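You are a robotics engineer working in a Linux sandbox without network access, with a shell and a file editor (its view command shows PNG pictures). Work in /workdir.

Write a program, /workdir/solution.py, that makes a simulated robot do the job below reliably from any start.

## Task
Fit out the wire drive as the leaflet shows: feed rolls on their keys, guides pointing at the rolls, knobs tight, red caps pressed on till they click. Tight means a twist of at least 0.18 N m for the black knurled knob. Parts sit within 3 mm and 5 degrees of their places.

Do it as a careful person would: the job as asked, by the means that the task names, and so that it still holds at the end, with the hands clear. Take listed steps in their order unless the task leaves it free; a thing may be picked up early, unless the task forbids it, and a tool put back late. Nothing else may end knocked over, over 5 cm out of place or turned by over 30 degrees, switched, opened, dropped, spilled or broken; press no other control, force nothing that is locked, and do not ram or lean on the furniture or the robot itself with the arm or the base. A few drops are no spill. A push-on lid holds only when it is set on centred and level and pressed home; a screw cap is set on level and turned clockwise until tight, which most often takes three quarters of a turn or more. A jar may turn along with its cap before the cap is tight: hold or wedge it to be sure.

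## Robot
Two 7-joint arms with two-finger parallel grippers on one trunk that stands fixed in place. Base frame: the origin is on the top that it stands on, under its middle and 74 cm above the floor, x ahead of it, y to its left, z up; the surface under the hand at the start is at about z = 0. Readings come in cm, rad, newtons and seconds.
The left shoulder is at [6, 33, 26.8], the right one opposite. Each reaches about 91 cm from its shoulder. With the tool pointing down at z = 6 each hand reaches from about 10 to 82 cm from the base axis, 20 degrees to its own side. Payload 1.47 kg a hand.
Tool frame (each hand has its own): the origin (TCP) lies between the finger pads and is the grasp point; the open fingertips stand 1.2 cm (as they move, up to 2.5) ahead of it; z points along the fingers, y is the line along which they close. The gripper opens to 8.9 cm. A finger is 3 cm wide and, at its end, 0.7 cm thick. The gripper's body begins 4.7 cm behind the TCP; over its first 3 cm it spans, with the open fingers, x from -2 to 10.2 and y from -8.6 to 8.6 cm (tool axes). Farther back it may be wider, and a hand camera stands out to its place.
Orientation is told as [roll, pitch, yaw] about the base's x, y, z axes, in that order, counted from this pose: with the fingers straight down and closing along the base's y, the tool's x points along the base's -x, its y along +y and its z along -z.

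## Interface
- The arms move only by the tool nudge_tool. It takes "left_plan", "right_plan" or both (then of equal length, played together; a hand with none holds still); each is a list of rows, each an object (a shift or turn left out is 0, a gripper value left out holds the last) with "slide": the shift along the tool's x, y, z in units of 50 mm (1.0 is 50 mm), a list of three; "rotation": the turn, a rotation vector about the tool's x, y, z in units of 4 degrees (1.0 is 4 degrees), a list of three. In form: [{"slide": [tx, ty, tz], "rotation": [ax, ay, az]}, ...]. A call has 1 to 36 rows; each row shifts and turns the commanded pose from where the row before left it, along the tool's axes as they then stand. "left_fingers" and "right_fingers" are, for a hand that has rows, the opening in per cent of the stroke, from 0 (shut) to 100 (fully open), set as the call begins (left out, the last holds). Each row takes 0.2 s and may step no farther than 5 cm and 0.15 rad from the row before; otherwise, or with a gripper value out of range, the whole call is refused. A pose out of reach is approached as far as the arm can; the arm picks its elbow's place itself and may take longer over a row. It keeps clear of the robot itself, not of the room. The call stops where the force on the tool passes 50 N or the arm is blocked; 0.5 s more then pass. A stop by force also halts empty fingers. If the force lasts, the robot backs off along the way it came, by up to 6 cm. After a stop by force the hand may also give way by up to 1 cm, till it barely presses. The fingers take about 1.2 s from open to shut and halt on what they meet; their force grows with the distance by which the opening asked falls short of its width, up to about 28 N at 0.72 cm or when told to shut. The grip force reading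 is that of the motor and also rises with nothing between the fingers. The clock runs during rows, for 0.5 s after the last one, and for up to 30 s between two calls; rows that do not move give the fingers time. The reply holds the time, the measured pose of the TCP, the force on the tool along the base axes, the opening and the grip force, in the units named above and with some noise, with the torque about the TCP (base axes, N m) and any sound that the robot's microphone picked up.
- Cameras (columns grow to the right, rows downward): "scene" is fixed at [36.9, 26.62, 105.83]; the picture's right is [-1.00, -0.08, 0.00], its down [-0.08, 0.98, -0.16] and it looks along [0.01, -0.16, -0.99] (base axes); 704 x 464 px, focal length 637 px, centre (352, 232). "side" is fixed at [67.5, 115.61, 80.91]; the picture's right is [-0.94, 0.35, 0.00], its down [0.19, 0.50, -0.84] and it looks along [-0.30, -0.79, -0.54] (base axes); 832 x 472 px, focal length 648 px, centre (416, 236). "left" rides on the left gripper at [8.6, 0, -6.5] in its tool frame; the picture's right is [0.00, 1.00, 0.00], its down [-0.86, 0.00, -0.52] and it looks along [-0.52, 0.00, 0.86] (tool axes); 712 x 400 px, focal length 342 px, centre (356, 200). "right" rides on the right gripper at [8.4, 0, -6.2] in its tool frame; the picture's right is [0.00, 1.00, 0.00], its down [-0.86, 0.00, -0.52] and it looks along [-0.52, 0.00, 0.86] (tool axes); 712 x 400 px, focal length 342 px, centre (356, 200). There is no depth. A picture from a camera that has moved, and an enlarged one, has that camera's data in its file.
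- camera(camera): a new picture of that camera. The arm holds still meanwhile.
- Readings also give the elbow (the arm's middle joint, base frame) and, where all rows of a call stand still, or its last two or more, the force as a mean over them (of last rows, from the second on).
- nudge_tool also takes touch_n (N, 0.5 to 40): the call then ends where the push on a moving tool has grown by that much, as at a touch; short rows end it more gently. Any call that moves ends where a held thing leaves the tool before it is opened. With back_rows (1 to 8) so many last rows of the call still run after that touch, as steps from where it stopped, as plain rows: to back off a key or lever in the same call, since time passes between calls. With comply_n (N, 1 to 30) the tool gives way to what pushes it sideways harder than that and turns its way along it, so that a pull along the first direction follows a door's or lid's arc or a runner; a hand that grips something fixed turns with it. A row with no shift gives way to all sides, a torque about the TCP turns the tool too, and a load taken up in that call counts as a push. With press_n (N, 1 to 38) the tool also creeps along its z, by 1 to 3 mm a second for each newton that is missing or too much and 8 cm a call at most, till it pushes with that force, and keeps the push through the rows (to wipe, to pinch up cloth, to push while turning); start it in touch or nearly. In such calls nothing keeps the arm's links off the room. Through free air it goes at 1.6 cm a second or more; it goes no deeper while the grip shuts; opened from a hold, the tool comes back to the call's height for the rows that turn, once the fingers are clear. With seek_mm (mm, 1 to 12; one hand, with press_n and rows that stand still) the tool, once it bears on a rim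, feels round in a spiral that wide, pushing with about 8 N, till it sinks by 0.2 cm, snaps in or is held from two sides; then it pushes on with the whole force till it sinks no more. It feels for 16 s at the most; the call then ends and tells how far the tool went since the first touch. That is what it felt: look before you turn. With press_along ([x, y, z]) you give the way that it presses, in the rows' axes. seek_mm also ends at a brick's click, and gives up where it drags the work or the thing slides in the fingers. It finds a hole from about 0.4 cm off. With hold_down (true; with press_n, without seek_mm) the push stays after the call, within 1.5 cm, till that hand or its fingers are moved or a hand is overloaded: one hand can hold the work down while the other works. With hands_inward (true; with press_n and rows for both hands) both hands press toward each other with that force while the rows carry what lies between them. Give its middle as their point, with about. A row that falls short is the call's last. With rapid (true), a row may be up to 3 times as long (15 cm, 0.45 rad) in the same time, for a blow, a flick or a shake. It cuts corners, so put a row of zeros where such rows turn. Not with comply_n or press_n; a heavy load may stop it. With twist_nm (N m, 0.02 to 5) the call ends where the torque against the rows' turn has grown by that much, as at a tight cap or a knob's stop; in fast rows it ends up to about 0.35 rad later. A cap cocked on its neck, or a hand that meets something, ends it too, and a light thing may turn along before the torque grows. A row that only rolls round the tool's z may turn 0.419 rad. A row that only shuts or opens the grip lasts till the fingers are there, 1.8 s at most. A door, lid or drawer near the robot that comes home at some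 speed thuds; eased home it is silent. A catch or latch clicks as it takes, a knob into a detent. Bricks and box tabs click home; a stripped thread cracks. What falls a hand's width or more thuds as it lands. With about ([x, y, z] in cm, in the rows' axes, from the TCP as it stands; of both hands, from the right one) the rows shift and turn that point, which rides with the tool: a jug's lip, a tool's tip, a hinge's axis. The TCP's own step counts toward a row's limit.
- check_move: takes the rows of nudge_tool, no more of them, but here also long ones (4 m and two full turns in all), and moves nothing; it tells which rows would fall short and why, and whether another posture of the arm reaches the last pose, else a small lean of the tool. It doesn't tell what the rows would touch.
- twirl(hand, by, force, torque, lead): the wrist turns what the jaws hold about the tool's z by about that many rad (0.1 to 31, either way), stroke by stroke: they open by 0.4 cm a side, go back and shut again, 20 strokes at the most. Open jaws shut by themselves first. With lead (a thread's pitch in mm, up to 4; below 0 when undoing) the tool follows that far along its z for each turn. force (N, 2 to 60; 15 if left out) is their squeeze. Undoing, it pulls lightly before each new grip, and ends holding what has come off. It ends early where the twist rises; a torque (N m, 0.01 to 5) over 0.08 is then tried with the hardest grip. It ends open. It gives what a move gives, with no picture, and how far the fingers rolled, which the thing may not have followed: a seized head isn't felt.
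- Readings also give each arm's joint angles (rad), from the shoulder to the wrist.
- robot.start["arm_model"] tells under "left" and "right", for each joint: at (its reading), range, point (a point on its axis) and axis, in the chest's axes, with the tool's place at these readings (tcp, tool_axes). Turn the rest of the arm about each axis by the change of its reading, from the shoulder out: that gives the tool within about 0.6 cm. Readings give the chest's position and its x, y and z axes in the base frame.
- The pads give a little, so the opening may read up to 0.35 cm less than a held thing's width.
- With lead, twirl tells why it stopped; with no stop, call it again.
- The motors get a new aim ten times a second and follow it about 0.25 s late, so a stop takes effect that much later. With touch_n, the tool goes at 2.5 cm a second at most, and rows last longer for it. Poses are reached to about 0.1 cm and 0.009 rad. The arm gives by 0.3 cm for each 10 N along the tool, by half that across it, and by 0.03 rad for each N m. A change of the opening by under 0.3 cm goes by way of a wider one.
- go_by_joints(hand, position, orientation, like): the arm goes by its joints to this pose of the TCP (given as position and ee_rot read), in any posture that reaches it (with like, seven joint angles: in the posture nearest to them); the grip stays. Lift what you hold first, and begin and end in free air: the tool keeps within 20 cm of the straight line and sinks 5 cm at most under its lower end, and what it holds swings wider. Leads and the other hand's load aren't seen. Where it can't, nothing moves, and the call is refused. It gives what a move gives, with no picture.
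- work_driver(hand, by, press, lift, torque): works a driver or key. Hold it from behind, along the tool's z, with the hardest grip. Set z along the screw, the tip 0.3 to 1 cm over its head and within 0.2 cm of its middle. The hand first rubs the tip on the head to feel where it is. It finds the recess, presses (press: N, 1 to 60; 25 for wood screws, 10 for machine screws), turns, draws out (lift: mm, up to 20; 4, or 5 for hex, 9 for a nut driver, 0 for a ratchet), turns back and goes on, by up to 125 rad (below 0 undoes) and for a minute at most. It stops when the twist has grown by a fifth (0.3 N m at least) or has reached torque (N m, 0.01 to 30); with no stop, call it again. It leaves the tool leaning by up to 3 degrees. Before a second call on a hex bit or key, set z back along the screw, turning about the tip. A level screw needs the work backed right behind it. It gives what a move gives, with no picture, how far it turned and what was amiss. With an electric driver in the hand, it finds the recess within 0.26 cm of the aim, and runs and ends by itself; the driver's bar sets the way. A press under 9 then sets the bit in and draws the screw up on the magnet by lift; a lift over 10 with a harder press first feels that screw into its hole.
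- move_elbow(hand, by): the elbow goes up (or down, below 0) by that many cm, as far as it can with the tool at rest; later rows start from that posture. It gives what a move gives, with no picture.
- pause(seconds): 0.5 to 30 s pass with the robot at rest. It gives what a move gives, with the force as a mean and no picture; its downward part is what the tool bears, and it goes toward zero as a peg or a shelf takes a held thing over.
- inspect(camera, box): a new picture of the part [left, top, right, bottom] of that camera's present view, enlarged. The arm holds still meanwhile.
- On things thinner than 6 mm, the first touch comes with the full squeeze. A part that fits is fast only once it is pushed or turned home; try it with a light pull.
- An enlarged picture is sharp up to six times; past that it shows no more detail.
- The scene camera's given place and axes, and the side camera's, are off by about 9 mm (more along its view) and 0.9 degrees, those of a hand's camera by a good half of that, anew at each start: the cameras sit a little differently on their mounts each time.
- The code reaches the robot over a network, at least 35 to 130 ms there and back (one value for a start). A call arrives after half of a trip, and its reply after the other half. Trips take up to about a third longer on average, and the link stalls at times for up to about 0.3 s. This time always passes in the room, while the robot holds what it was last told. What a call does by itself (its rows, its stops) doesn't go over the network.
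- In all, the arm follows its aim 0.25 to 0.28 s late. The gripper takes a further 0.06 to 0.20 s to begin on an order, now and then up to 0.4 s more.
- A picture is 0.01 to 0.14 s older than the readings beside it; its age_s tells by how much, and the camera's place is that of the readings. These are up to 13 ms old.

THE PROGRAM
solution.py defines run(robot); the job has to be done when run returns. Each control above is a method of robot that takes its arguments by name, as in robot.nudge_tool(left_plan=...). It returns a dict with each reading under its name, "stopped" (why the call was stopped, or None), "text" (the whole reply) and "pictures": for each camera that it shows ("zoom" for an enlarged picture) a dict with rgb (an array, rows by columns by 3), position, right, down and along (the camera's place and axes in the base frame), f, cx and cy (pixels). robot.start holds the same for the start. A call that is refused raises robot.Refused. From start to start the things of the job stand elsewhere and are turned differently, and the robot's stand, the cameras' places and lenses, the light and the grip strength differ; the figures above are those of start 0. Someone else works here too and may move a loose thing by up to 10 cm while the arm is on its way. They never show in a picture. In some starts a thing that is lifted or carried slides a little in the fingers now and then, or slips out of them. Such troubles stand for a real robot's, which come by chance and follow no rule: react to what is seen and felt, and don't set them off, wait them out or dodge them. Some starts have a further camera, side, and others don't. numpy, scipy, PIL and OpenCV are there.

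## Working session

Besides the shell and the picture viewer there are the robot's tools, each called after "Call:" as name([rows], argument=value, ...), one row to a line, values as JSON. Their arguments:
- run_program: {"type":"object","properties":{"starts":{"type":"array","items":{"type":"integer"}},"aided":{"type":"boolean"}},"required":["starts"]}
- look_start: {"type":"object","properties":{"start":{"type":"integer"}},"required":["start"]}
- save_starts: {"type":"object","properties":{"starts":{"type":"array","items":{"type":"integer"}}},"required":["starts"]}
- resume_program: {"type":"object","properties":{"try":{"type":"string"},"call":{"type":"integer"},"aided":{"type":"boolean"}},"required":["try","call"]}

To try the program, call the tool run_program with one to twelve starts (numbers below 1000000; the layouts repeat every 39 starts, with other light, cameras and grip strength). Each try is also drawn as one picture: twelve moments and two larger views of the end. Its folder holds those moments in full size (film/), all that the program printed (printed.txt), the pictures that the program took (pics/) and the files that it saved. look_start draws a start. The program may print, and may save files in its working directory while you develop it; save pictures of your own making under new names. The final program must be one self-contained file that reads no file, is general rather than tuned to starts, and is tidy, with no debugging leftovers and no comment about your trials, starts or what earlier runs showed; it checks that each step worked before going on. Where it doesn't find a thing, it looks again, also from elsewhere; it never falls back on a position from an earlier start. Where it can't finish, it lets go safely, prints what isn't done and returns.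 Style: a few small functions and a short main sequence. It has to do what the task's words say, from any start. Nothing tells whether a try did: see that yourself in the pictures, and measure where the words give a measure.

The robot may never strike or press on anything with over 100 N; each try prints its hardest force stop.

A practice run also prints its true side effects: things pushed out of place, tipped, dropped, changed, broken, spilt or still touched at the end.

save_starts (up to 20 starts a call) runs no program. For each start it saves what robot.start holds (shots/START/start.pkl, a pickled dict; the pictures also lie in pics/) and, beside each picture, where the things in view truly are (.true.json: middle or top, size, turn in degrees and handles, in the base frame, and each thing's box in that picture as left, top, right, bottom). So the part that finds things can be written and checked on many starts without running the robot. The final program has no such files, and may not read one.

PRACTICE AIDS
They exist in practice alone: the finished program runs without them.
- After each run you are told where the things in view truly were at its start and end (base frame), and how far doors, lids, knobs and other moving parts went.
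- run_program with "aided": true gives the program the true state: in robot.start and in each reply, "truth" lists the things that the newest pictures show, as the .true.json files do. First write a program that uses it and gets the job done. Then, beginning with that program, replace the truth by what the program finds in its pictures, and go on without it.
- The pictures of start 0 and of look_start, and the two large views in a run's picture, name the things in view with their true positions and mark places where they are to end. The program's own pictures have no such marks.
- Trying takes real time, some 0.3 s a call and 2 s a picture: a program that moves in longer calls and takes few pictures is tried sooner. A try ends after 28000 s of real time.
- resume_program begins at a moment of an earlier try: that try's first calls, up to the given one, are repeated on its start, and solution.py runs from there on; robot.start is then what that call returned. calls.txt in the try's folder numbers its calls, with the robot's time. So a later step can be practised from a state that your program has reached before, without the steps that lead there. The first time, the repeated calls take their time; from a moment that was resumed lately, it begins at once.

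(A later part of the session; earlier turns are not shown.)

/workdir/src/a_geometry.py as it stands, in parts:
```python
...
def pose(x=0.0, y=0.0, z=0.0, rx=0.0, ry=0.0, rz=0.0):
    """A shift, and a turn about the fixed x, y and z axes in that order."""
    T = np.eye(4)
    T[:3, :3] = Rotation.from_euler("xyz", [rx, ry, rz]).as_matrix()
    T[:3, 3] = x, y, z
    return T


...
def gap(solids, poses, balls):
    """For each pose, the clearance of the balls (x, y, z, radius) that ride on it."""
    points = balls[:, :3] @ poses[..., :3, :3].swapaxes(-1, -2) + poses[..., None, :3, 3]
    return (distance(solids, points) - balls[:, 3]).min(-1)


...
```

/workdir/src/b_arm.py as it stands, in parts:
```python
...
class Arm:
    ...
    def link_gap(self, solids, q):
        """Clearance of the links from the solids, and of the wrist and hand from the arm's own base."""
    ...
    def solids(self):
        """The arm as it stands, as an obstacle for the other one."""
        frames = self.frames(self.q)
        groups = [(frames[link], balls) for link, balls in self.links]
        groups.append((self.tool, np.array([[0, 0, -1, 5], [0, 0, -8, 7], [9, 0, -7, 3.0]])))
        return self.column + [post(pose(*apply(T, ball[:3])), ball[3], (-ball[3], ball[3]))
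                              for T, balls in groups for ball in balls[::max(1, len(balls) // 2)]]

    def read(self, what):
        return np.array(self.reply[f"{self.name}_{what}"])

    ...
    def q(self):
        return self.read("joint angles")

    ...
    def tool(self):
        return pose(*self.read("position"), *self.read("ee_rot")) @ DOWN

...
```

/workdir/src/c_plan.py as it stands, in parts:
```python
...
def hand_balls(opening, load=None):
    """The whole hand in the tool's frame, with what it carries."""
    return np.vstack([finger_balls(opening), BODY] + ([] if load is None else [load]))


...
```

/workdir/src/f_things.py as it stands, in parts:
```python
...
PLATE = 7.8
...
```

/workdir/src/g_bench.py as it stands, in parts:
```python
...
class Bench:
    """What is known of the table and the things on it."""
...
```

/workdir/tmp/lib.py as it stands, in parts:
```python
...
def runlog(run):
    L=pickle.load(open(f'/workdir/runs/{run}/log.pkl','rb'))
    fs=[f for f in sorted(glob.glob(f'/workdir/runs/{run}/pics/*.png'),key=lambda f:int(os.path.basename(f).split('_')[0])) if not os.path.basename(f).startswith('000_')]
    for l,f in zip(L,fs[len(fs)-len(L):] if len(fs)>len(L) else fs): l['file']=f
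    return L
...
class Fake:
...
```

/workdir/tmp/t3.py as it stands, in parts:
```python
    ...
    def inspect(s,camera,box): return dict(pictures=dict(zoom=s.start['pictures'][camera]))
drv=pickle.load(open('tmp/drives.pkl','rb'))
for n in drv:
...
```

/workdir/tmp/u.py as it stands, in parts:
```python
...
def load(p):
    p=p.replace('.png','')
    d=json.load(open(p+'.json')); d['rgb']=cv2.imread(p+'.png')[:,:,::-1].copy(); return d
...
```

```bash
cd /workdir && cat src/f_things.py src/g_bench.py src/h_find.py
```

```text
# ---------------------------------------------------------------- the drive and its parts
# The drive's frame lies on its plate, with x from IN to OUT and y toward the motor.

PLATE = 7.8
SHAFTS = [pose(x, -1.9) for x in (-3.4, 3.4)]
AXLES = [pose(x, 1.9) for x in (-3.4, 3.4)]
SOCKETS = [pose(x) for x in (-7.8, 0, 7.8)]
DRIVE = Shape(*[(hole(0.75, 0.555, T @ pose(z=-0.07), 4), DARK) for T in SOCKETS],
              *[(lathe([(0, 0), (r, 0), (r, 0.2), (r - 0.02, 0.25), (r - 0.07, 0.27), (0, 0.27)], T), DARK)
                for r, posts in ((1.19, SHAFTS), (0.99, AXLES)) for T in posts], spacing=0.18)
KEY = Shape((brick(0.1, 0.145, (0.3, 1.09), pose(0.79)), YELLOW), (lathe([(0.7, 0.3), (0.7, 1.35), (0, 1.35)]), GREY),
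            spacing=0.08)
RACK = pose(20, 7, -PLATE)
LEAN = pose(rx=-0.52)
# The leaflet's drawings: how far across and up the sheet, and how dark.
DRAWINGS = [(-15.3, 22.3, 2), (-5.2, 21.3, 1), (4.8, 21.3, 1), (15, 21.3, 1), (-15.3, 12.3, 1), (-5.2, 12.3, 1),
            (4.8, 10.5, 0.7), (-10, 4.3, 2), (10, 3, 2)]


def pins(drive):
    return ([post(drive @ T, 0.5, (0.3, 3.25)) for T in AXLES] + [post(drive @ T, 0.7, (0.3, 1.45)) for T in SHAFTS]
            + [post(drive @ T, 0.3, (1.45, 2.6)) for T in SHAFTS])


@dataclass(eq=False)
class Kind:
    """A kind of part. Its frame lies in the middle of its foot, and x points to its nose or keyway."""
    name: str
    tone: int
    shape: Shape
    solids: list
    rests: list
    twins: int

    def turns(self, rest, step):
        """The turns on the table that look different when it rests like that."""
        upright = abs(rest[2, 2]) > 0.9
        return [0.0] if upright and self.twins > 2 else circle(round(2 * pi / step))[::1][:round(2 * pi / step) // (self.twins if upright else 1)]


@dataclass(eq=False)
class Part:
    kind: Kind
    pose: np.ndarray
    quality: float = 0.0

    @property
    def middle(self):
        return apply(self.pose, inv(self.kind.solids[0][0])[:3, 3])

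    def solids(self):
        return placed(self.kind.solids, self.pose)


def round_kind(name, tone, radius, height, *surfaces):
    rests = [ORIGIN, pose(z=height, rx=pi), pose(0, height / 2, radius, rx=pi / 2)]
    return Kind(name, tone, Shape(*surfaces), [post(ORIGIN, radius, (0, height))], rests, 24)


def roll(name, tone, bore, tones, *holes):
    profile = [(bore, 0), (1.08, 0), (1.79, 0), (1.79, 1.19), (1.08, 1.19), (bore, 1.19), (bore, 0)]
    return round_kind(name, tone, 1.8, 1.2, (lathe(profile), tones), *holes)


def guide(name, tone, *profiles):
    """A block on its peg, with a nose or funnel ahead and behind."""
    ends = [(profile, pose(z=1.88, ry=side * pi / 2)) for profile, side in zip(profiles, (1, -1))]
    shape = Shape((brick(0.7, 0.5, (0, 1)), tone), (brick(0.99, 0.69, (1.01, 3.59)), tone),
                  *[(lathe(profile, T, 12), tone) for profile, T in ends])
    solids = [box(ORIGIN, (-1, 1), (-0.7, 0.7), (0, 3.6))] + [post(T, max(p)[0], (1, p[-1][1])) for p, T in ends]
    rests = [ORIGIN, pose(0, 1.8, 0.7, rx=pi / 2), pose(0, -1.8, 0.7, rx=-pi / 2), pose(z=3.6, rx=pi)]
    return Kind(name, tone, shape, solids, rests, 2 if profiles == (SHORT_NOSE, SHORT_NOSE) else 1)


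NOSE = [(0.4, 1), (0.4, 2.1), (0.16, 3), (0, 3)]
SHORT_NOSE = [(0.4, 1), (0.4, 1.3), (0.16, 2.2), (0, 2.2)]
FUNNEL = [(0.4, 1), (0.68, 2.2), (0, 2.2)]
FEED_ROLL = roll("feed roll", GREY, 0.76, GREY)
PRESSURE_ROLL = roll("pressure roll", DARK, 0.56, [YELLOW, DARK, DARK, DARK, YELLOW, YELLOW])
INLET = guide("green guide", GREEN, NOSE, FUNNEL)
MIDDLE = guide("white guide", GREY, SHORT_NOSE, SHORT_NOSE)
OUTLET = guide("brass guide", YELLOW, NOSE)
KNOB = round_kind("knob", DARK, 1.3, 2.6,
                  (lathe([(0, 0), (0.98, 0), (0.98, 1.1), (1.25, 1.1), (1.25, 2.4), (1.13, 2.6), (0, 2.6)]), DARK))
CAP = round_kind("cap", RED, 0.9, 1.5, (lathe([(0, 0), (0.9, 0), (0.9, 1.28), (0.7, 1.5), (0, 1.5)]), RED))
BRIDGE = Kind("bridge", YELLOW,
              Shape((brick(4.59, 0.89, (0, 1)), YELLOW), *[(hole(0.54, 0.54, pose(x, 0, 1)), DARK) for x in (-3.4, 3.4)]),
              [box(ORIGIN, (-4.6, 4.6), (-0.9, 0.9), (0, 1))], [ORIGIN, pose(0, 0.5, 0.9, rx=pi / 2)], 2)
KINDS = [FEED_ROLL, PRESSURE_ROLL, INLET, MIDDLE, OUTLET, KNOB, BRIDGE, CAP]


# ---------------------------------------------------------------- the bench

class Camera:
    def __init__(self, robot, name):
        self.robot, self.name, self.correction = robot, name, ORIGIN
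        self.first = View.of(robot.start["pictures"][name])

    def look(self, point=None, half=3.0, moved=ORIGIN):
        """A new picture, enlarged round the point if one is given."""
        if point is None:
            return View.of(self.robot.camera(camera=self.name)["pictures"][self.name], self.correction)
        view = View(self.first.shade, moved @ self.first.T @ self.correction, self.first.f, self.first.centre)
        size = view.size * np.clip(2 * half * view.scale(point) / view.size[1], 1 / 6, 1)
        corner = np.clip(view.project(point) - size / 2, 0, view.size - size)
        reply = self.robot.inspect(camera=self.name, box=[int(edge) for edge in (*corner, *(corner + size))])
        return View.of(reply["pictures"]["zoom"], self.correction)


class Hand(Arm):
    """An arm with its camera, and the drive's pose as this camera has measured it."""

    def __init__(self, robot, name):
        super().__init__(robot, name)
        self.camera, self.first_tool, self.drive = Camera(robot, name), self.tool, None

    @property
    def mount(self):
        return inv(self.first_tool) @ self.camera.first.T @ self.camera.correction

    def look(self, point=None, half=3.0):
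        view = self.camera.look(point, half, self.tool @ inv(self.first_tool))
        view.blockers = placed(finger_solids(self.opening), self.tool)
        return view

    def viewpoints(self, point, away, yaws, pitches):
        """Tool poses from which the camera looks at the point."""
        back = pose(*-apply(self.mount, (0, 0, away)))
        return np.array([pose(*point, 0, pitch, yaw) @ DOWN @ back for yaw, pitch in product(yaws, pitches)])


class Bench:
    """What is known of the table and the things on it."""

    def __init__(self, robot):
        self.scene, self.hands = Camera(robot, "scene"), [Hand(robot, "left"), Hand(robot, "right")]
        self.drive, self.leaflet, self.keys = None, None, []
        self.loose, self.fitted = [], []

    def fixtures(self):
        D = self.drive
        slope, width = (D @ pose(0, 9, -PLATE), 40) if self.leaflet is None else (self.leaflet, 21.5)
        return TRUNK + [box(D, (-10.8, 10.8), (-5, 5), (-PLATE, 0)), box(D, (-11, 11), (-6, 6), (-PLATE, -7.1)),
                        post(D @ pose(z=-3.9, rx=-pi / 2), 2.9, (4, 14)),
                        box(D @ RACK, (-5.2, 5.2), (-2.4, 2.4), (0, 1.3)),
                        box(slope @ LEAN, (-width, width), (-0.3, 15), (0, 31.5)),
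                        box(D, (-200, 200), (42, 99), (-20, 200))]

    def solids(self, hand, but=None):
        """Everything that the hand has to keep clear of."""
        others = [solid for other in self.hands if other is not hand for solid in other.solids()]
        parts = [solid for part in self.loose + self.fitted if part is not but for solid in part.solids()]
        return [box(ORIGIN, (-200, 200), (-200, 200), (-50, 0))] + self.fixtures() + pins(self.drive) + parts + others

    def travel(self, hand, q, load=None):
        for via in route(hand, q, self.solids(hand), load):
            hand.swing(via)

    def visit(self, hand, goals, costs=0.0):
        """Take the empty hand to the handiest of the goals; False if it can reach none."""
        solids = self.solids(hand)
        cost, q = postures_for(hand, solids, goals, goals)
        cost = np.where(gap(solids + hand.column, goals, hand_balls(hand.opening)) > 1.5, cost + costs, np.inf)
        for i in np.argsort(cost)[:min(3, np.isfinite(cost).sum())]:
            try:
                self.travel(hand, q[i])
            except Failed as failure:
                print("Trying another way:", failure)
                continue
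            hand.nudge([{}])
            return True
        return False

    def park(self, hand):
        spots = [hand.foot @ pose(rz=angle) @ pose(28, 0, 36) for angle in circle(16)]
        goals = np.array([spot @ pose(rz=yaw) @ DOWN for spot in spots for yaw in (pi / 2, pi, -pi / 2)])
        nearness = np.maximum(0, 62 - norm(goals[:, :2, 3] - self.drive[:2, 3], axis=1))
        if not self.visit(hand, goals, 0.05 * nearness):
            raise Failed(f"there is no room to park the {hand.name} arm")


# ---------------------------------------------------------------- finding the drive

def drive_guesses(view):
    """Poses at which the picture looks most like the plate, with its dark sockets and collars."""
    x, y = np.meshgrid(span(10, 0.25), span(4.25, 0.25))
    collars = np.hypot(np.abs(x) - 3.4, np.abs(y) - 1.9)
    sockets = (np.abs((x + 3.9) % 7.8 - 3.9) < 0.75) & (np.abs(y) < 0.56)
    pattern = cv2.GaussianBlur(np.float32(1 - sockets - (collars < 1.1) + 0.7 * (collars < 0.55)), (0, 0), 0.8)
    level = np.stack([*np.meshgrid(span(50, 0.25), span(50, 0.25)), np.zeros((401, 401))], -1)
    middle, guesses = view.onto(view.centre, PLATE), []
    for yaw in circle(45) / 2:
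        T = pose(*middle, rz=yaw)
        top = cv2.GaussianBlur(view.at(view.project(apply(T, level))).mean(2), (0, 0), 0.6)
        _, score, _, (column, row) = cv2.minMaxLoc(cv2.matchTemplate(top, pattern, cv2.TM_CCOEFF_NORMED))
        guesses.append((score, T @ pose(column * 0.25 - 40, row * 0.25 - 45.75)))
    guesses = [T for _, T in sorted(guesses, key=lambda guess: -guess[0])]
    return [T for i, T in enumerate(guesses) if all(apart(T, earlier) > 5 for earlier in guesses[:i])][:3]


def fit_drive(view, guess, doubt, spread):
    turns = [guess @ pose(rz=turn) for turn in span(0.08, 0.04)]
    shifts = grid(span(doubt, 0.25), span(doubt, 0.25), span(spread[2], 0.8))
    T = match(view.patch(guess[:3, 3], 14, 5), DRIVE, turns, shifts, pins(guess))[0]
    return refine(view, DRIVE, T, spread, pins(T), reaches=(0.4, 0.3, 0.2, 0.1, 0.07, 0.05))


def find_drive(bench):
    """Look for the drive with the scene camera; draw the arms in and aside where they hide it."""
    for aside in (0, 12, -24, None):
        for guess in drive_guesses(bench.scene.look()):
            view = bench.scene.look(guess[:3, 3], 12)
            fit = max((fit_drive(view, guess @ pose(rz=turn), 0.75, (1, 1, 0, 0, 0, 0.1)) for turn in (0, pi)),
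                      key=lambda fit: fit.support)
            print("drive", fit.support)
            if fit.support > 0.5:
                return fit.pose
        for hand in bench.hands * (aside is not None):
            x, y = hand.tool[:2, 3] - hand.foot[:2, 3]
            inward = min(0, 28 - np.hypot(x, y))
            hand.glide(pose(*apply(pose(rz=np.arctan2(y, x)), (inward, aside, 3))) @ hand.tool, 1, touch_n=8)
    raise Failed("the drive was not found")


def with_table(bench, view):
    """The view with the table's colour taken from the open table round the drive."""
    points = apply(bench.drive, grid(span(36, 1), span(24, 1), [-PLATE]))
    solids = bench.fixtures() + view.blockers + [solid for hand in bench.hands for solid in hand.column]
    points = points[view.shows(points) & ~hidden(solids, view.eye, points)]
    colours = view.at(view.project(points)[None])[0] if len(points) > 30 else view.shade.reshape(-1, 3)
    green = np.median(colours[:, 1])
    view.table = green + np.median(colours - colours[:, 1:2], 0)
    return view


def find_leaflet(view, drive):
    """The pose of the leaflet's foot, found by its dark drawings; None if the picture does not show it."""
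    sheet = grid(span(19.5, 1.5), [0], 14 + span(13.5, 1.5))
    ink = sum(dark * np.exp(-((sheet[:, 0] - x) / 4) ** 2 - ((sheet[:, 2] - z) / 2.7) ** 2) for x, z, dark in DRAWINGS)
    ink = unit(ink - ink.mean())
    best = drive @ pose(0, 19, -PLATE)
    grey, cm = view.shade.mean(2), view.scale(apply(best @ LEAN, (0, 0, 14)))
    grey[view.blocked([], 0)] = np.median(grey)
    darkness = np.clip(cv2.GaussianBlur(grey, (0, 0), 4 * cm) - cv2.GaussianBlur(grey, (0, 0), 0.9 * cm), -0.2, 0.4)
    for half, step, turn in ((21, 1.4, 0.45), (1.5, 0.3, 0.08)):
        tries = []
        shifts = grid(span(half, step), span(0.7 * half, 0.7 * step), [0])
        for yaw in span(turn, turn / 7):
            points = apply(best @ pose(rz=yaw) @ LEAN, sheet) + (shifts @ best[:3, :3].T)[:, None]
            seen = cv2.remap(darkness, np.float32(view.project(points)), None, cv2.INTER_LINEAR)
            scores = unit(seen - seen.mean(1, keepdims=True)) @ ink
            tries.append((scores.max(), best @ pose(*shifts[scores.argmax()], rz=yaw)))
        score, best = max(tries, key=lambda tried: tried[0])
    print("leaflet", score)
    return best if score > 0.66 else None


def calibrate(bench, hand):
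    """Look at the drive from all sides, and solve for the camera's place on the hand and the drive's pose."""
    sights = []
    for yaw in yaw_of(hand.foot) + np.arctan2(*(bench.drive - hand.foot)[1::-1, 3]) + pi / 4 + circle(4):
        goals = hand.viewpoints(bench.drive[:3, 3], 17.5, yaw + span(0.6, 0.2), (0, 0.25))
        if bench.visit(hand, goals, np.add.outer(np.abs(span(0.6, 0.2)), (0, 0.5)).ravel()):
            view = hand.look(bench.drive[:3, 3], 7.5)
            fit = fit_drive(view, bench.drive, 3, (1, 1, 1.6, 0.05, 0.05, 0.1))
            print("view", fit.support)
            if fit.support > 0.65:
                sights.append((view, fit))
    if len(sights) < 3:
        raise Failed(f"the {hand.name} camera has not seen enough of the drive")

    def drive(x):
        return bench.drive @ pose(x[6], x[7], rz=x[8])

    def errors(x):
        return np.concatenate([fit.errors(view, view.T @ inv(view.T @ pose(*x[:6])) @ drive(x)) for view, fit in sights])

    x = settle(errors, np.array([1, 1, 2, 0.03, 0.03, 0.03, 3, 3, 0.1]), 0.04, 12)
    print("calibration", x, np.median(np.abs(errors(x))))
    if np.median(np.abs(errors(x))) > 0.05:
        raise Failed(f"the {hand.name} camera's pictures of the drive disagree")
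    hand.camera.correction, hand.drive = hand.camera.correction @ pose(*x[:6]), drive(x)
    return sights


# ---------------------------------------------------------------- finding the parts

def patches(view, solids, near, within):
    """Tone and place of each patch on the table that may be a part."""
    ground = view.onto(view.pixels(), 1.0)
    free = ~view.blocked(solids, 0.8) & (norm(ground[..., :2] - near[:2], axis=-1) < within)
    tones, cm = view.tones.copy(), view.scale(view.onto(view.centre, 0))
    blue = cv2.GaussianBlur(view.shade[..., 2] - view.shade[..., 0], (0, 0), 0.15 * cm)
    table = free * tones[TABLE] + 1e-3
    blue -= cv2.GaussianBlur(blue * table, (0, 0), 2 * cm) / cv2.GaussianBlur(table, (0, 0), 2 * cm)
    tones[GREY] = (blue > 0.06) * (tones[GREY] + tones[TABLE])
    for tone in range(TABLE):
        labels, count = ndimage.label(ndimage.binary_opening((tones[tone] > 0.5) & free, iterations=1 + int(cm / 12)))
        for label, window in enumerate(ndimage.find_objects(labels), 1):
            points = ground[window][labels[window] == label]
            middle = points.mean(0)
            if 0.6 < len(points) / view.scale(middle) ** 2 < 45:
                yield tone, middle, np.sqrt(np.linalg.eigvalsh(np.cov(points[:, :2].T))[1])


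def examine(view, kind, poses, doubt, solids):
    """The part of this kind that best fits the picture, within doubt of one of the poses."""
    middle = Part(kind, poses[0]).middle
    small = view.patch(middle, doubt + (6 if kind is BRIDGE else 4), 9)
    solids = [solid for solid in solids + view.blockers
              if hidden([solid], view.eye, middle + grid(span(4, 1), span(4, 1), [0.6])).any()]
    view = View(view.shade, view.T, view.f, view.centre, view.table, solids)
    small.blockers = solids
    T, score = match(small, kind.shape, poses, grid(span(doubt, 0.15), span(doubt, 0.15), [0]), (), 0.35)
    if score < 0.35:
        return Part(kind, T), Fit(T), score, 0
    fit = refine(view, kind.shape, T, (0.5, 0.5, 0, 0, 0, 0 if abs(T[2, 2]) > 0.9 and kind.twins > 2 else 0.2))
    faces = kind.shape.seen(fit.pose, view.eye, solids)[1]
    u, v = np.clip(small.project(apply(fit.pose, kind.shape.spots[faces])) + 0.5, 0, small.size - 1).astype(int).T
    tone = small.tones[kind.shape.tones[faces], v, u].sum() / (faces.sum() + 1)
    return Part(kind, fit.pose), fit, score, tone
```

```bash
cd /workdir && cat tmp/dev.py tmp/ex4.py tmp/lib.py tmp/t6.py tmp/t7.py tmp/mont.py
```

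```text
# ---- development wrapper
import pickle, time, traceback
np.set_printoptions(precision=3, suppress=True, linewidth=170)
LOG = []
STATE = {}
def six(T): return np.r_[T[:3,3],np.degrees(Rotation.from_matrix(T[:3,:3]).as_euler('xyz'))]
_look = Camera.look
def _logged(self, point=None, half=3.0, moved=ORIGIN):
    import sys
    v = _look(self, point, half, moved); b = STATE.get('bench')
    fr = sys._getframe(1); fr = fr.f_back if fr.f_code.co_name == 'look' else fr
    h = next((h for h in b.hands if h.name == self.name), None) if b else None
    LOG.append(dict(k=len(LOG), cam=self.name, tag=fr.f_code.co_name, T=v.T, f=v.f, centre=v.centre, point=point, tool=h and h.tool, opening=h and h.opening,
        drive=b and b.drive, leaflet=b and b.leaflet, arms=b and [a.solids() for a in b.hands], truth=STATE.get('truth'),
        loose=b and [(p.kind.name, p.pose) for p in b.loose], fitted=b and [(p.kind.name, p.pose) for p in b.fitted]))
    STATE['k'] = len(LOG) - 1
    return v
Camera.look = _logged
_init = Bench.__init__
def _binit(self, robot):
    _init(self, robot); STATE['bench'] = self
Bench.__init__ = _binit
class Spy:
    def __init__(s, r): s.r, s.start, s.Refused = r, r.start, r.Refused; s.n = 0; STATE['truth'] = r.start.get('truth'); STATE['spy'] = s; s.trace = open('trace.txt', 'w')
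    def __getattr__(s, k):
        def f(**a):
            out = getattr(s.r, k)(**a); s.n += 1
            if k in ('camera', 'inspect'): STATE['truth'] = out.get('truth')
            h = a.get('hand') or ('left' if 'left_plan' in a else 'right')
            s.trace.write(f"{s.n} {k} {({x: y for x, y in a.items() if 'plan' not in x and x not in ('like', 'position', 'orientation')})} " + (f"pic {len(LOG)}" if k in ('camera', 'inspect') else ' '.join(str(out.get(x)) for x in ('time', h + '_position', h + '_ee_rot', h + '_force', h + '_wrist_torque', h + '_width', 'stopped'))
                + ' ' + str({x: y for x, y in out.items() if x not in ('text', 'pictures', 'truth', 'time', 'stopped') and not x.startswith(('left_', 'right_', 'chest'))})) + '\n'); s.trace.flush()
            return out
        return f
_run = run
def run(robot):
    t = time.process_time()
    try: _run(Spy(robot))
    except Exception: traceback.print_exc(); print(traceback.format_exc())
    finally:
        pickle.dump(LOG, open('log.pkl', 'wb')); print('cpu', round(time.process_time() - t), 'pictures', len(LOG), 'calls', STATE['spy'].n)
def run(robot):
    b=Bench(robot)
    b.drive=find_drive(b);print(six(b.drive))
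    b.hands.sort(key=lambda h:apart(h.foot,b.drive))
    h,o=b.hands
    b.park(o);print('parked',o.tool[:3,3],o.q)
    calibrate(b,h)
    b.scene.correction=inv(b.scene.first.T)@h.drive@inv(b.drive)@b.scene.first.T
    b.drive=h.drive;print(six(b.drive))
    pt=apply(b.drive,(0,24,0))
    b.visit(h,h.viewpoints(pt,42,yaw_of(b.drive)+pi/2+span(.6,.3),(0,-.2,.2)))
    for v in (b.scene.look(),h.look()):
        L=find_leaflet(v,b.drive)
        if L is not None: b.leaflet=L
        print(None if L is None else six(L@pose(y=9.65)),[(t['centre'],t['yaw']) for t in STATE['truth'] if t['name']=='leaflet'])
    for x,y in((22,10),(22,-12),(0,-17),(-22,-12),(-22,10),(0,14)):
        pt=apply(b.drive,(x,y,-PLATE))
        if b.visit(h,h.viewpoints(pt,32,circle(12),(.5,.25,0)),np.tile((0,.2,.5),12)): h.look()
        else: print('no view',x,y)
    b.park(h)
    for x,y in((20,0),(-20,0)): b.scene.look(apply(b.drive,(x,y,-PLATE)),24)
import sys,glob,os,time,json,pickle
sys.path.insert(0,'/workdir/tmp')
import u
from mont import mont
exec(compile(''.join(open(f).read() for f in sorted(glob.glob('/workdir/src/[a-y]_*.py'))),'solution','exec'))
np.set_printoptions(precision=3,suppress=True,linewidth=170)
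def rgb_of(view): return np.clip(np.exp(view.shade)-8,0,255).astype(np.uint8)[:,:,::-1].copy()
def draw(view,items,half=None,size=380,blockers=()):
    if half: view=view.patch(apply(items[0][1],items[0][0].spots.mean(0)),half,size/2/half)
    im=rgb_of(view)
    for shape,T in items:
        e,_=shape.seen(T,view.eye,blockers)
        for p in view.project(apply(T,shape.points[e])): cv2.circle(im,tuple(np.round(p*8).astype(int).tolist()),9,(255,0,255),-1,cv2.LINE_AA,3)
    return im
def six(T): return np.r_[T[:3,3],np.degrees(Rotation.from_matrix(T[:3,:3]).as_euler('xyz'))]
def runlog(run):
    L=pickle.load(open(f'/workdir/runs/{run}/log.pkl','rb'))
    fs=[f for f in sorted(glob.glob(f'/workdir/runs/{run}/pics/*.png'),key=lambda f:int(os.path.basename(f).split('_')[0])) if not os.path.basename(f).startswith('000_')]
    for l,f in zip(L,fs[len(fs)-len(L):] if len(fs)>len(L) else fs): l['file']=f
    return L
def viewof(l): return View(np.log(np.float32(cv2.imread(l['file'])[:,:,::-1])+8),l['T'],l['f'],l['centre'])
class Fake:
    def __init__(s,n): s.start=pickle.load(open(f'/workdir/shots/{n%39}/start.pkl','rb'))
from lib import *
NAMES={'silver feed roll':FEED_ROLL,'black pressure roll':PRESSURE_ROLL,'green inlet guide':INLET,'white double guide':MIDDLE,'brass outlet guide':OUTLET,'black knurled knob':KNOB,'yellow bridge':BRIDGE,'red axle cap':CAP}
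def truth(s):
    d={}
    for f in glob.glob(f'/workdir/shots/{s%39}/pics/*.true.json'):
        for t in json.load(open(f))['things']: d[tuple(t['centre'])]=t
    return list(d.values())
def setup(s,l):
    b=Bench(Fake(s));b.drive=l['drive'];T=[t for t in truth(s) if t['name']=='leaflet'][0]
    b.leaflet=pose(*T['centre'][:2],rz=np.radians(T['yaw']))@pose(y=-9.65)
    v=viewof(l)
    v.blockers=placed(finger_solids(l['opening']),l['tool']) if l['tool'] is not None else [x for a in l['arms'] for x in a]
    return b,with_table(b,v)
if __name__=='__main__':
  ims=[]
  for s in map(int,sys.argv[1:]):
    L=runlog(f'009_start{s}')
    b,v=setup(s,L[7]);f=find_leaflet(v,b.drive)
    for l in L[8:14]:
        b,v=setup(s,l);t=time.time()
        P=list(patches(v,b.fixtures()+[x for h in b.hands for x in h.column],b.drive[:3,3],50))
        im=rgb_of(v);im[v.blocked(b.fixtures()+[x for h in b.hands for x in h.column],.8)]//=2
        for tone,m,sd in P: cv2.circle(im,tuple(v.project(m).astype(int).tolist()),int(6+3*tone),[(0,0,255),(0,255,0),(0,255,255),(0,0,0),(255,0,255)][tone],2)
        ims.append(im)
  mont(ims,3,'tmp/m1.png',.8)
from t6 import *
from multiprocessing import Pool
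def work(s):
    L=runlog(f'009_start{s}');TT=[t for t in truth(s) if t['name']!='leaflet'];rows=[];seen=[]
    for l in L[8:]:
        b,v=setup(s,l);t0=time.time()
        S=b.fixtures()+[x for h in b.hands for x in h.column]
        P=list(patches(v,S,b.drive[:3,3],45))
        jobs=[]
        for tone,m,sd in P:
            for k in KINDS:
                if k.tone!=tone: continue
                for ri,rest in enumerate(k.rests):
                    mid=Part(k,rest).middle;c=v.onto(v.project(m),mid[2])
                    jobs.append((k,ri,[pose(*c[:2],rz=a)@pose(*-mid[:2])@rest for a in k.turns(rest,.2)],1.5))
        for x in(-4,0,4):
            T=b.drive@RACK@pose(x,0,.25)
            if v.shows(T[:3,3]):
                for k in(INLET,MIDDLE,OUTLET): jobs.append((k,9,[T@pose(rz=a) for a in(pi/2,-pi/2)],.3))
        for k,ri,poses,d in jobs:
            p,f,sc,tone=examine(v,k,poses,d,S)
            if f.count==0: continue
            t=min(TT,key=lambda t:norm(p.middle[:2]-t['centre'][:2])+(0 if NAMES[t['name']] is k else 3))
            cen=apply(p.pose,{INLET:(.4,0,1.8),OUTLET:(1,0,1.8)}.get(k,inv(k.solids[0][0])[:3,3]))
            e=norm(cen-t['centre']);ok=NAMES[t['name']] is k and e<1.0 and abs(cen[2]-t['centre'][2])<.15 and (abs(p.pose[2,2])>.9)==(t['tilt']<10)
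            rows.append(dict(s=s,k=l['k'],cam=l['cam'],kind=k.name,rest=ri,ok=ok,e=e,d=cen-t['centre'],near=NAMES[t['name']] is k and e<2.5,score=sc,support=f.support,tone=tone,count=f.count,pose=p.pose,cm=v.scale(p.middle),t=tuple(t['centre']),dyaw=np.degrees(wrap(yaw_of(p.pose)-np.radians(t['yaw'])))))
        for t in TT:
            c=np.array(t['centre'],float);pts=c+grid((-1.5,1.5),(-1.5,1.5),[0.7])
            if v.shows(pts).all() and not hidden(S+v.blockers,v.eye,pts).any(): seen.append((s,l['k'],t['name'],tuple(t['centre'])))
        print(s,l['k'],len(P),len(jobs),round(time.time()-t0),end=' | ',flush=True)
    return rows,seen
if __name__=='__main__':
    with Pool(2) as p: out=p.map(work,[0,5,9,13,14,15,22,29,30,33],1)
    pickle.dump(out,open('tmp/stats.pkl','wb'))
import sys, cv2, numpy as np
def mont(files, cols, out, scale=1.0, labels=None):
    ims=[cv2.imread(f) if isinstance(f,str) else f for f in files]
    ims=[cv2.resize(i,None,fx=scale,fy=scale,interpolation=cv2.INTER_AREA if scale<1 else cv2.INTER_CUBIC) for i in ims]
    h=max(i.shape[0] for i in ims); w=max(i.shape[1] for i in ims)
    rows=(len(ims)+cols-1)//cols
    M=np.zeros((rows*h,cols*w,3),np.uint8)
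    for k,i in enumerate(ims):
        r,c=divmod(k,cols); M[r*h:r*h+i.shape[0],c*w:c*w+i.shape[1]]=i
        lab=labels[k] if labels else (files[k] if isinstance(files[k],str) else str(k))
        cv2.putText(M,str(lab)[-34:],(c*w+4,r*h+14),cv2.FONT_HERSHEY_SIMPLEX,0.45,(0,255,255),1)
    cv2.imwrite(out,M)
if __name__=='__main__':
    mont(sys.argv[4:],int(sys.argv[2]),sys.argv[1],float(sys.argv[3]))
```

View /workdir/start0/pics/000_scene.png

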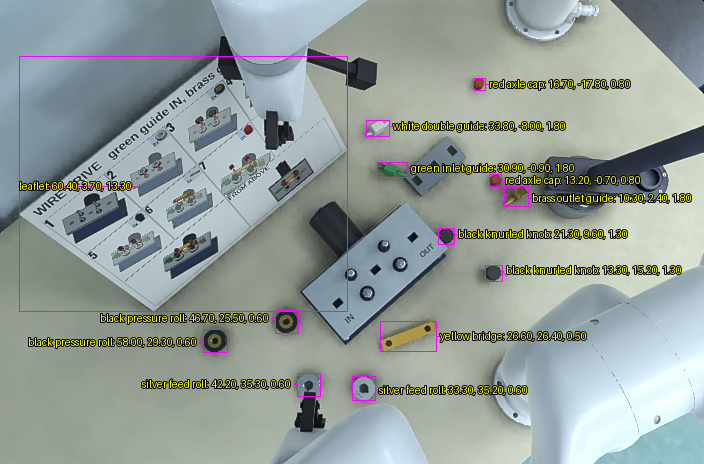

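View /workdir/start0/pics/000_side.png

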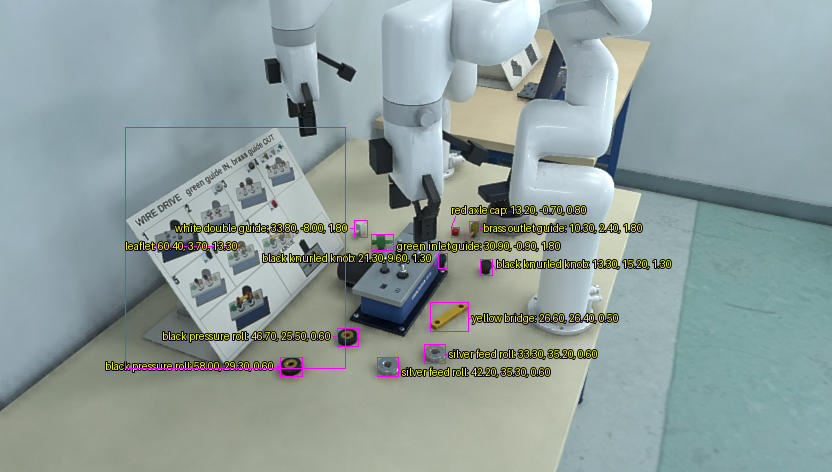

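```bash
cd /workdir && export OMP_NUM_THREADS=1 && cat > tmp/t10.py <<'EOF'
from t6 import *
for s in (2,3,0,30):
    print(open(f'runs/009_start{s}/printed.txt').read()[:300].replace('\n',' | '))
    L=runlog(f'009_start{s}')
    b=Bench(Fake(s))
    D=pickle.load(open('tmp/drives.pkl','rb'))
    print(type(D), D[s])
    break
EOF
python3 tmp/t10.py; ls runs/00[5-8]*/pics | tr '\n' ' ' | head -c 2500; grep -c . runs/009_start2/printed.txt; head -c 600 runs/009_start3/printed.txt
```

```text
drive 0.9587628865979382 | [ 34.337 -22.771   7.8     0.      0.    -44.922] | Trying another way: no clear way for the left arm | Trying another way: no clear way for the left arm | Trying another way: no clear way for the left arm | Traceback (most recent call last): |   File "solution.py", line 869, in run |  
<class 'dict'> (array([ 34.379, -22.873,   7.   ]), np.float64(5.515240436302081))
runs/005_start0/pics: 000_left.json 000_left.png 000_right.json 000_right.png 000_scene.json 000_scene.png 000_side.json 000_side.png 002_left.json 002_left.png 004_left.json 004_left.png 006_left.json 006_left.png 009_left.json 009_left.png 011_left.json 011_left.png 013_left.json 013_left.png 016_left.json 016_left.png 018_left.json 018_left.png 022_left.json 022_left.png 024_left.json 024_left.png 026_left.json 026_left.png 029_left.json 029_left.png 031_left.json 031_left.png 032_zoom.json 032_zoom.png  runs/006_start0/pics: 000_left.json 000_left.png 000_right.json 000_right.png 000_scene.json 000_scene.png 000_side.json 000_side.png 018_zoom.json 018_zoom.png 021_zoom.json 021_zoom.png 022_zoom.json 022_zoom.png 026_zoom.json 026_zoom.png 027_zoom.json 027_zoom.png 030_zoom.json 030_zoom.png 034_zoom.json 034_zoom.png 037_zoom.json 037_zoom.png 038_zoom.json 038_zoom.png 042_zoom.json 042_zoom.png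 043_zoom.json 043_zoom.png 046_zoom.json 046_zoom.png 052_zoom.json 052_zoom.png 056_zoom.json 056_zoom.png 061_zoom.json 061_zoom.png 064_zoom.json 064_zoom.png 068_zoom.json 068_zoom.png 070_zoom.json 070_zoom.png 073_zoom.json 073_zoom.png 074_side.json 074_side.png  runs/007_start0/pics: 000_left.json 000_left.png 000_right.json 000_right.png 000_scene.json 000_scene.png 000_side.json 000_side.png 004_zoom.json 004_zoom.png 008_zoom.json 008_zoom.png 012_zoom.json 012_zoom.png 015_zoom.json 015_zoom.png 021_zoom.json 021_zoom.png 025_zoom.json 025_zoom.png 029_zoom.json 029_zoom.png 033_zoom.json 033_zoom.png 037_zoom.json 037_zoom.png 041_zoom.json 041_zoom.png 045_zoom.json 045_zoom.png 049_zoom.json 049_zoom.png 053_right.json 053_right.png 056_right.json 056_right.png  runs/008_start0/pics: 000_left.json 000_left.png 000_right.json 000_right.png 000_scene.json 000_scene.png 000_side.json 000_side.png 003_zoom.json 003_zoom.png 007_zoom.json 007_zoom.png 010_zoom.json 010_zoom.png 014_zoom.json 014_zoom.png 019_zoom.json 019_zoom.png 024_zoom.json 024_zoom.png 028_zoom.json 028_zoom.png 033_zoom.json 033_zoom.png 038_zoom.json 038_zoom.png 043_zoom.json 043_zoom.png 048_zoom.json 048_zoom.png 052_zoom.json 052_zoom.png 055_zoom.json 055_zoom.png 060_zoom.json 060_zoom.png 071_zoom.json 071_zoom.png 084_left.json 084_left.png 097_left.json 097_left.png 104_zoom.json 104_zoom.png 105_left.json 105_left.png 108_zoom.json 108_zoom.png 109_left.json 109_left.png 26
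drive 0.8807339449541285
[ 32.562 -17.557   7.8     0.      0.    -43.03 ]
Trying another way: no clear way for the left arm
Trying another way: no clear way for the left arm
Trying another way: no clear way for the left arm
Traceback (most recent call last):
  File "solution.py", line 869, in run
    try: _run(Spy(robot))
         ~~~~^^^^^^^^^^^^
  File "solution.py", line 816, in run
    b.park(o);print('parked',o.tool[:3,3],o.q)
    ~~~~~~^^^
  File "solution.py", line 705, in park
    raise Failed(f"there is no room to park the {hand.name} arm")
<run_path>.Failed: there is no room to park
```

```bash
cd /workdir && export OMP_NUM_THREADS=1 && cat > tmp/t10.py <<'EOF'
from t6 import *
D=pickle.load(open('tmp/drives.pkl','rb'))
for s in range(39):
    if s not in D: continue
    b=Bench(Fake(s)); b.drive=pose(*D[s][0][:2],PLATE,rz=D[s][1])
    out=[]
    for h in b.hands:
        S=b.solids(h); H=hand_balls(h.opening)
        g=[min(h.link_gap([x],h.q[None])[0]+1,gap([x],h.tool[None],H)[0]) for x in S]
        if min(g)<2.5: out.append((h.name,int(np.argmin(g)),round(float(min(g)),1)))
    print(s,np.round(D[s][0][:2]),round(np.degrees(D[s][1])),out)
EOF
python3 tmp/t10.py; python3 tmp/mont.py tmp/m1.png 5 0.45 runs/008_start0/pics/0[0-9][0-9]_zoom.png runs/008_start0/pics/084_left.png runs/008_start0/pics/097_left.png runs/008_start0/pics/10[48]_zoom.png runs/008_start0/pics/109_left.png
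```

```text
0 [34. 16.] 224 []
1 [ 35. -16.] 316 []
2 [ 34. -23.] 316 []
3 [ 32. -18.] 316 []
4 [30. 24.] 224 []
5 [25. -9.] 316 []
6 [32. 17.] 224 []
7 [ 33. -21.] 272 []
8 [ 29. -21.] 268 []
9 [ 24. -10.] 316 []
10 [ 33. -24.] 316 []
11 [34. 16.] 224 []
12 [ 30. -26.] 272 []
13 [ 27. -25.] 268 []
14 [ 26. -10.] 316 []
15 [ 31. -21.] 272 []
16 [ 32. -24.] 316 [('left', 8, 2.1)]
17 [ 33. -21.] 316 []
18 [32. 24.] 224 []
19 [ 32. -23.] 316 []
20 [ 36. -16.] 316 []
21 [ 28. -26.] 268 []
22 [ 25. -20.] 272 [('left', 8, 2.2)]
23 [ 31. -22.] 316 []
24 [ 32. -24.] 316 []
25 [ 26. -20.] 272 []
26 [30. 24.] 224 []
27 [ 32. -16.] 316 []
28 [ 32. -24.] 268 []
29 [ 32. -26.] 268 []
30 [34. 17.] 224 []
31 [ 28. -11.] 316 []
32 [32. 24.] 224 []
33 [ 32. -23.] 272 []
34 [ 31. -20.] 268 []
36 [ 31. -26.] 272 []
37 [ 31. -20.] 268 []
38 [ 33. -25.] 268 []
```

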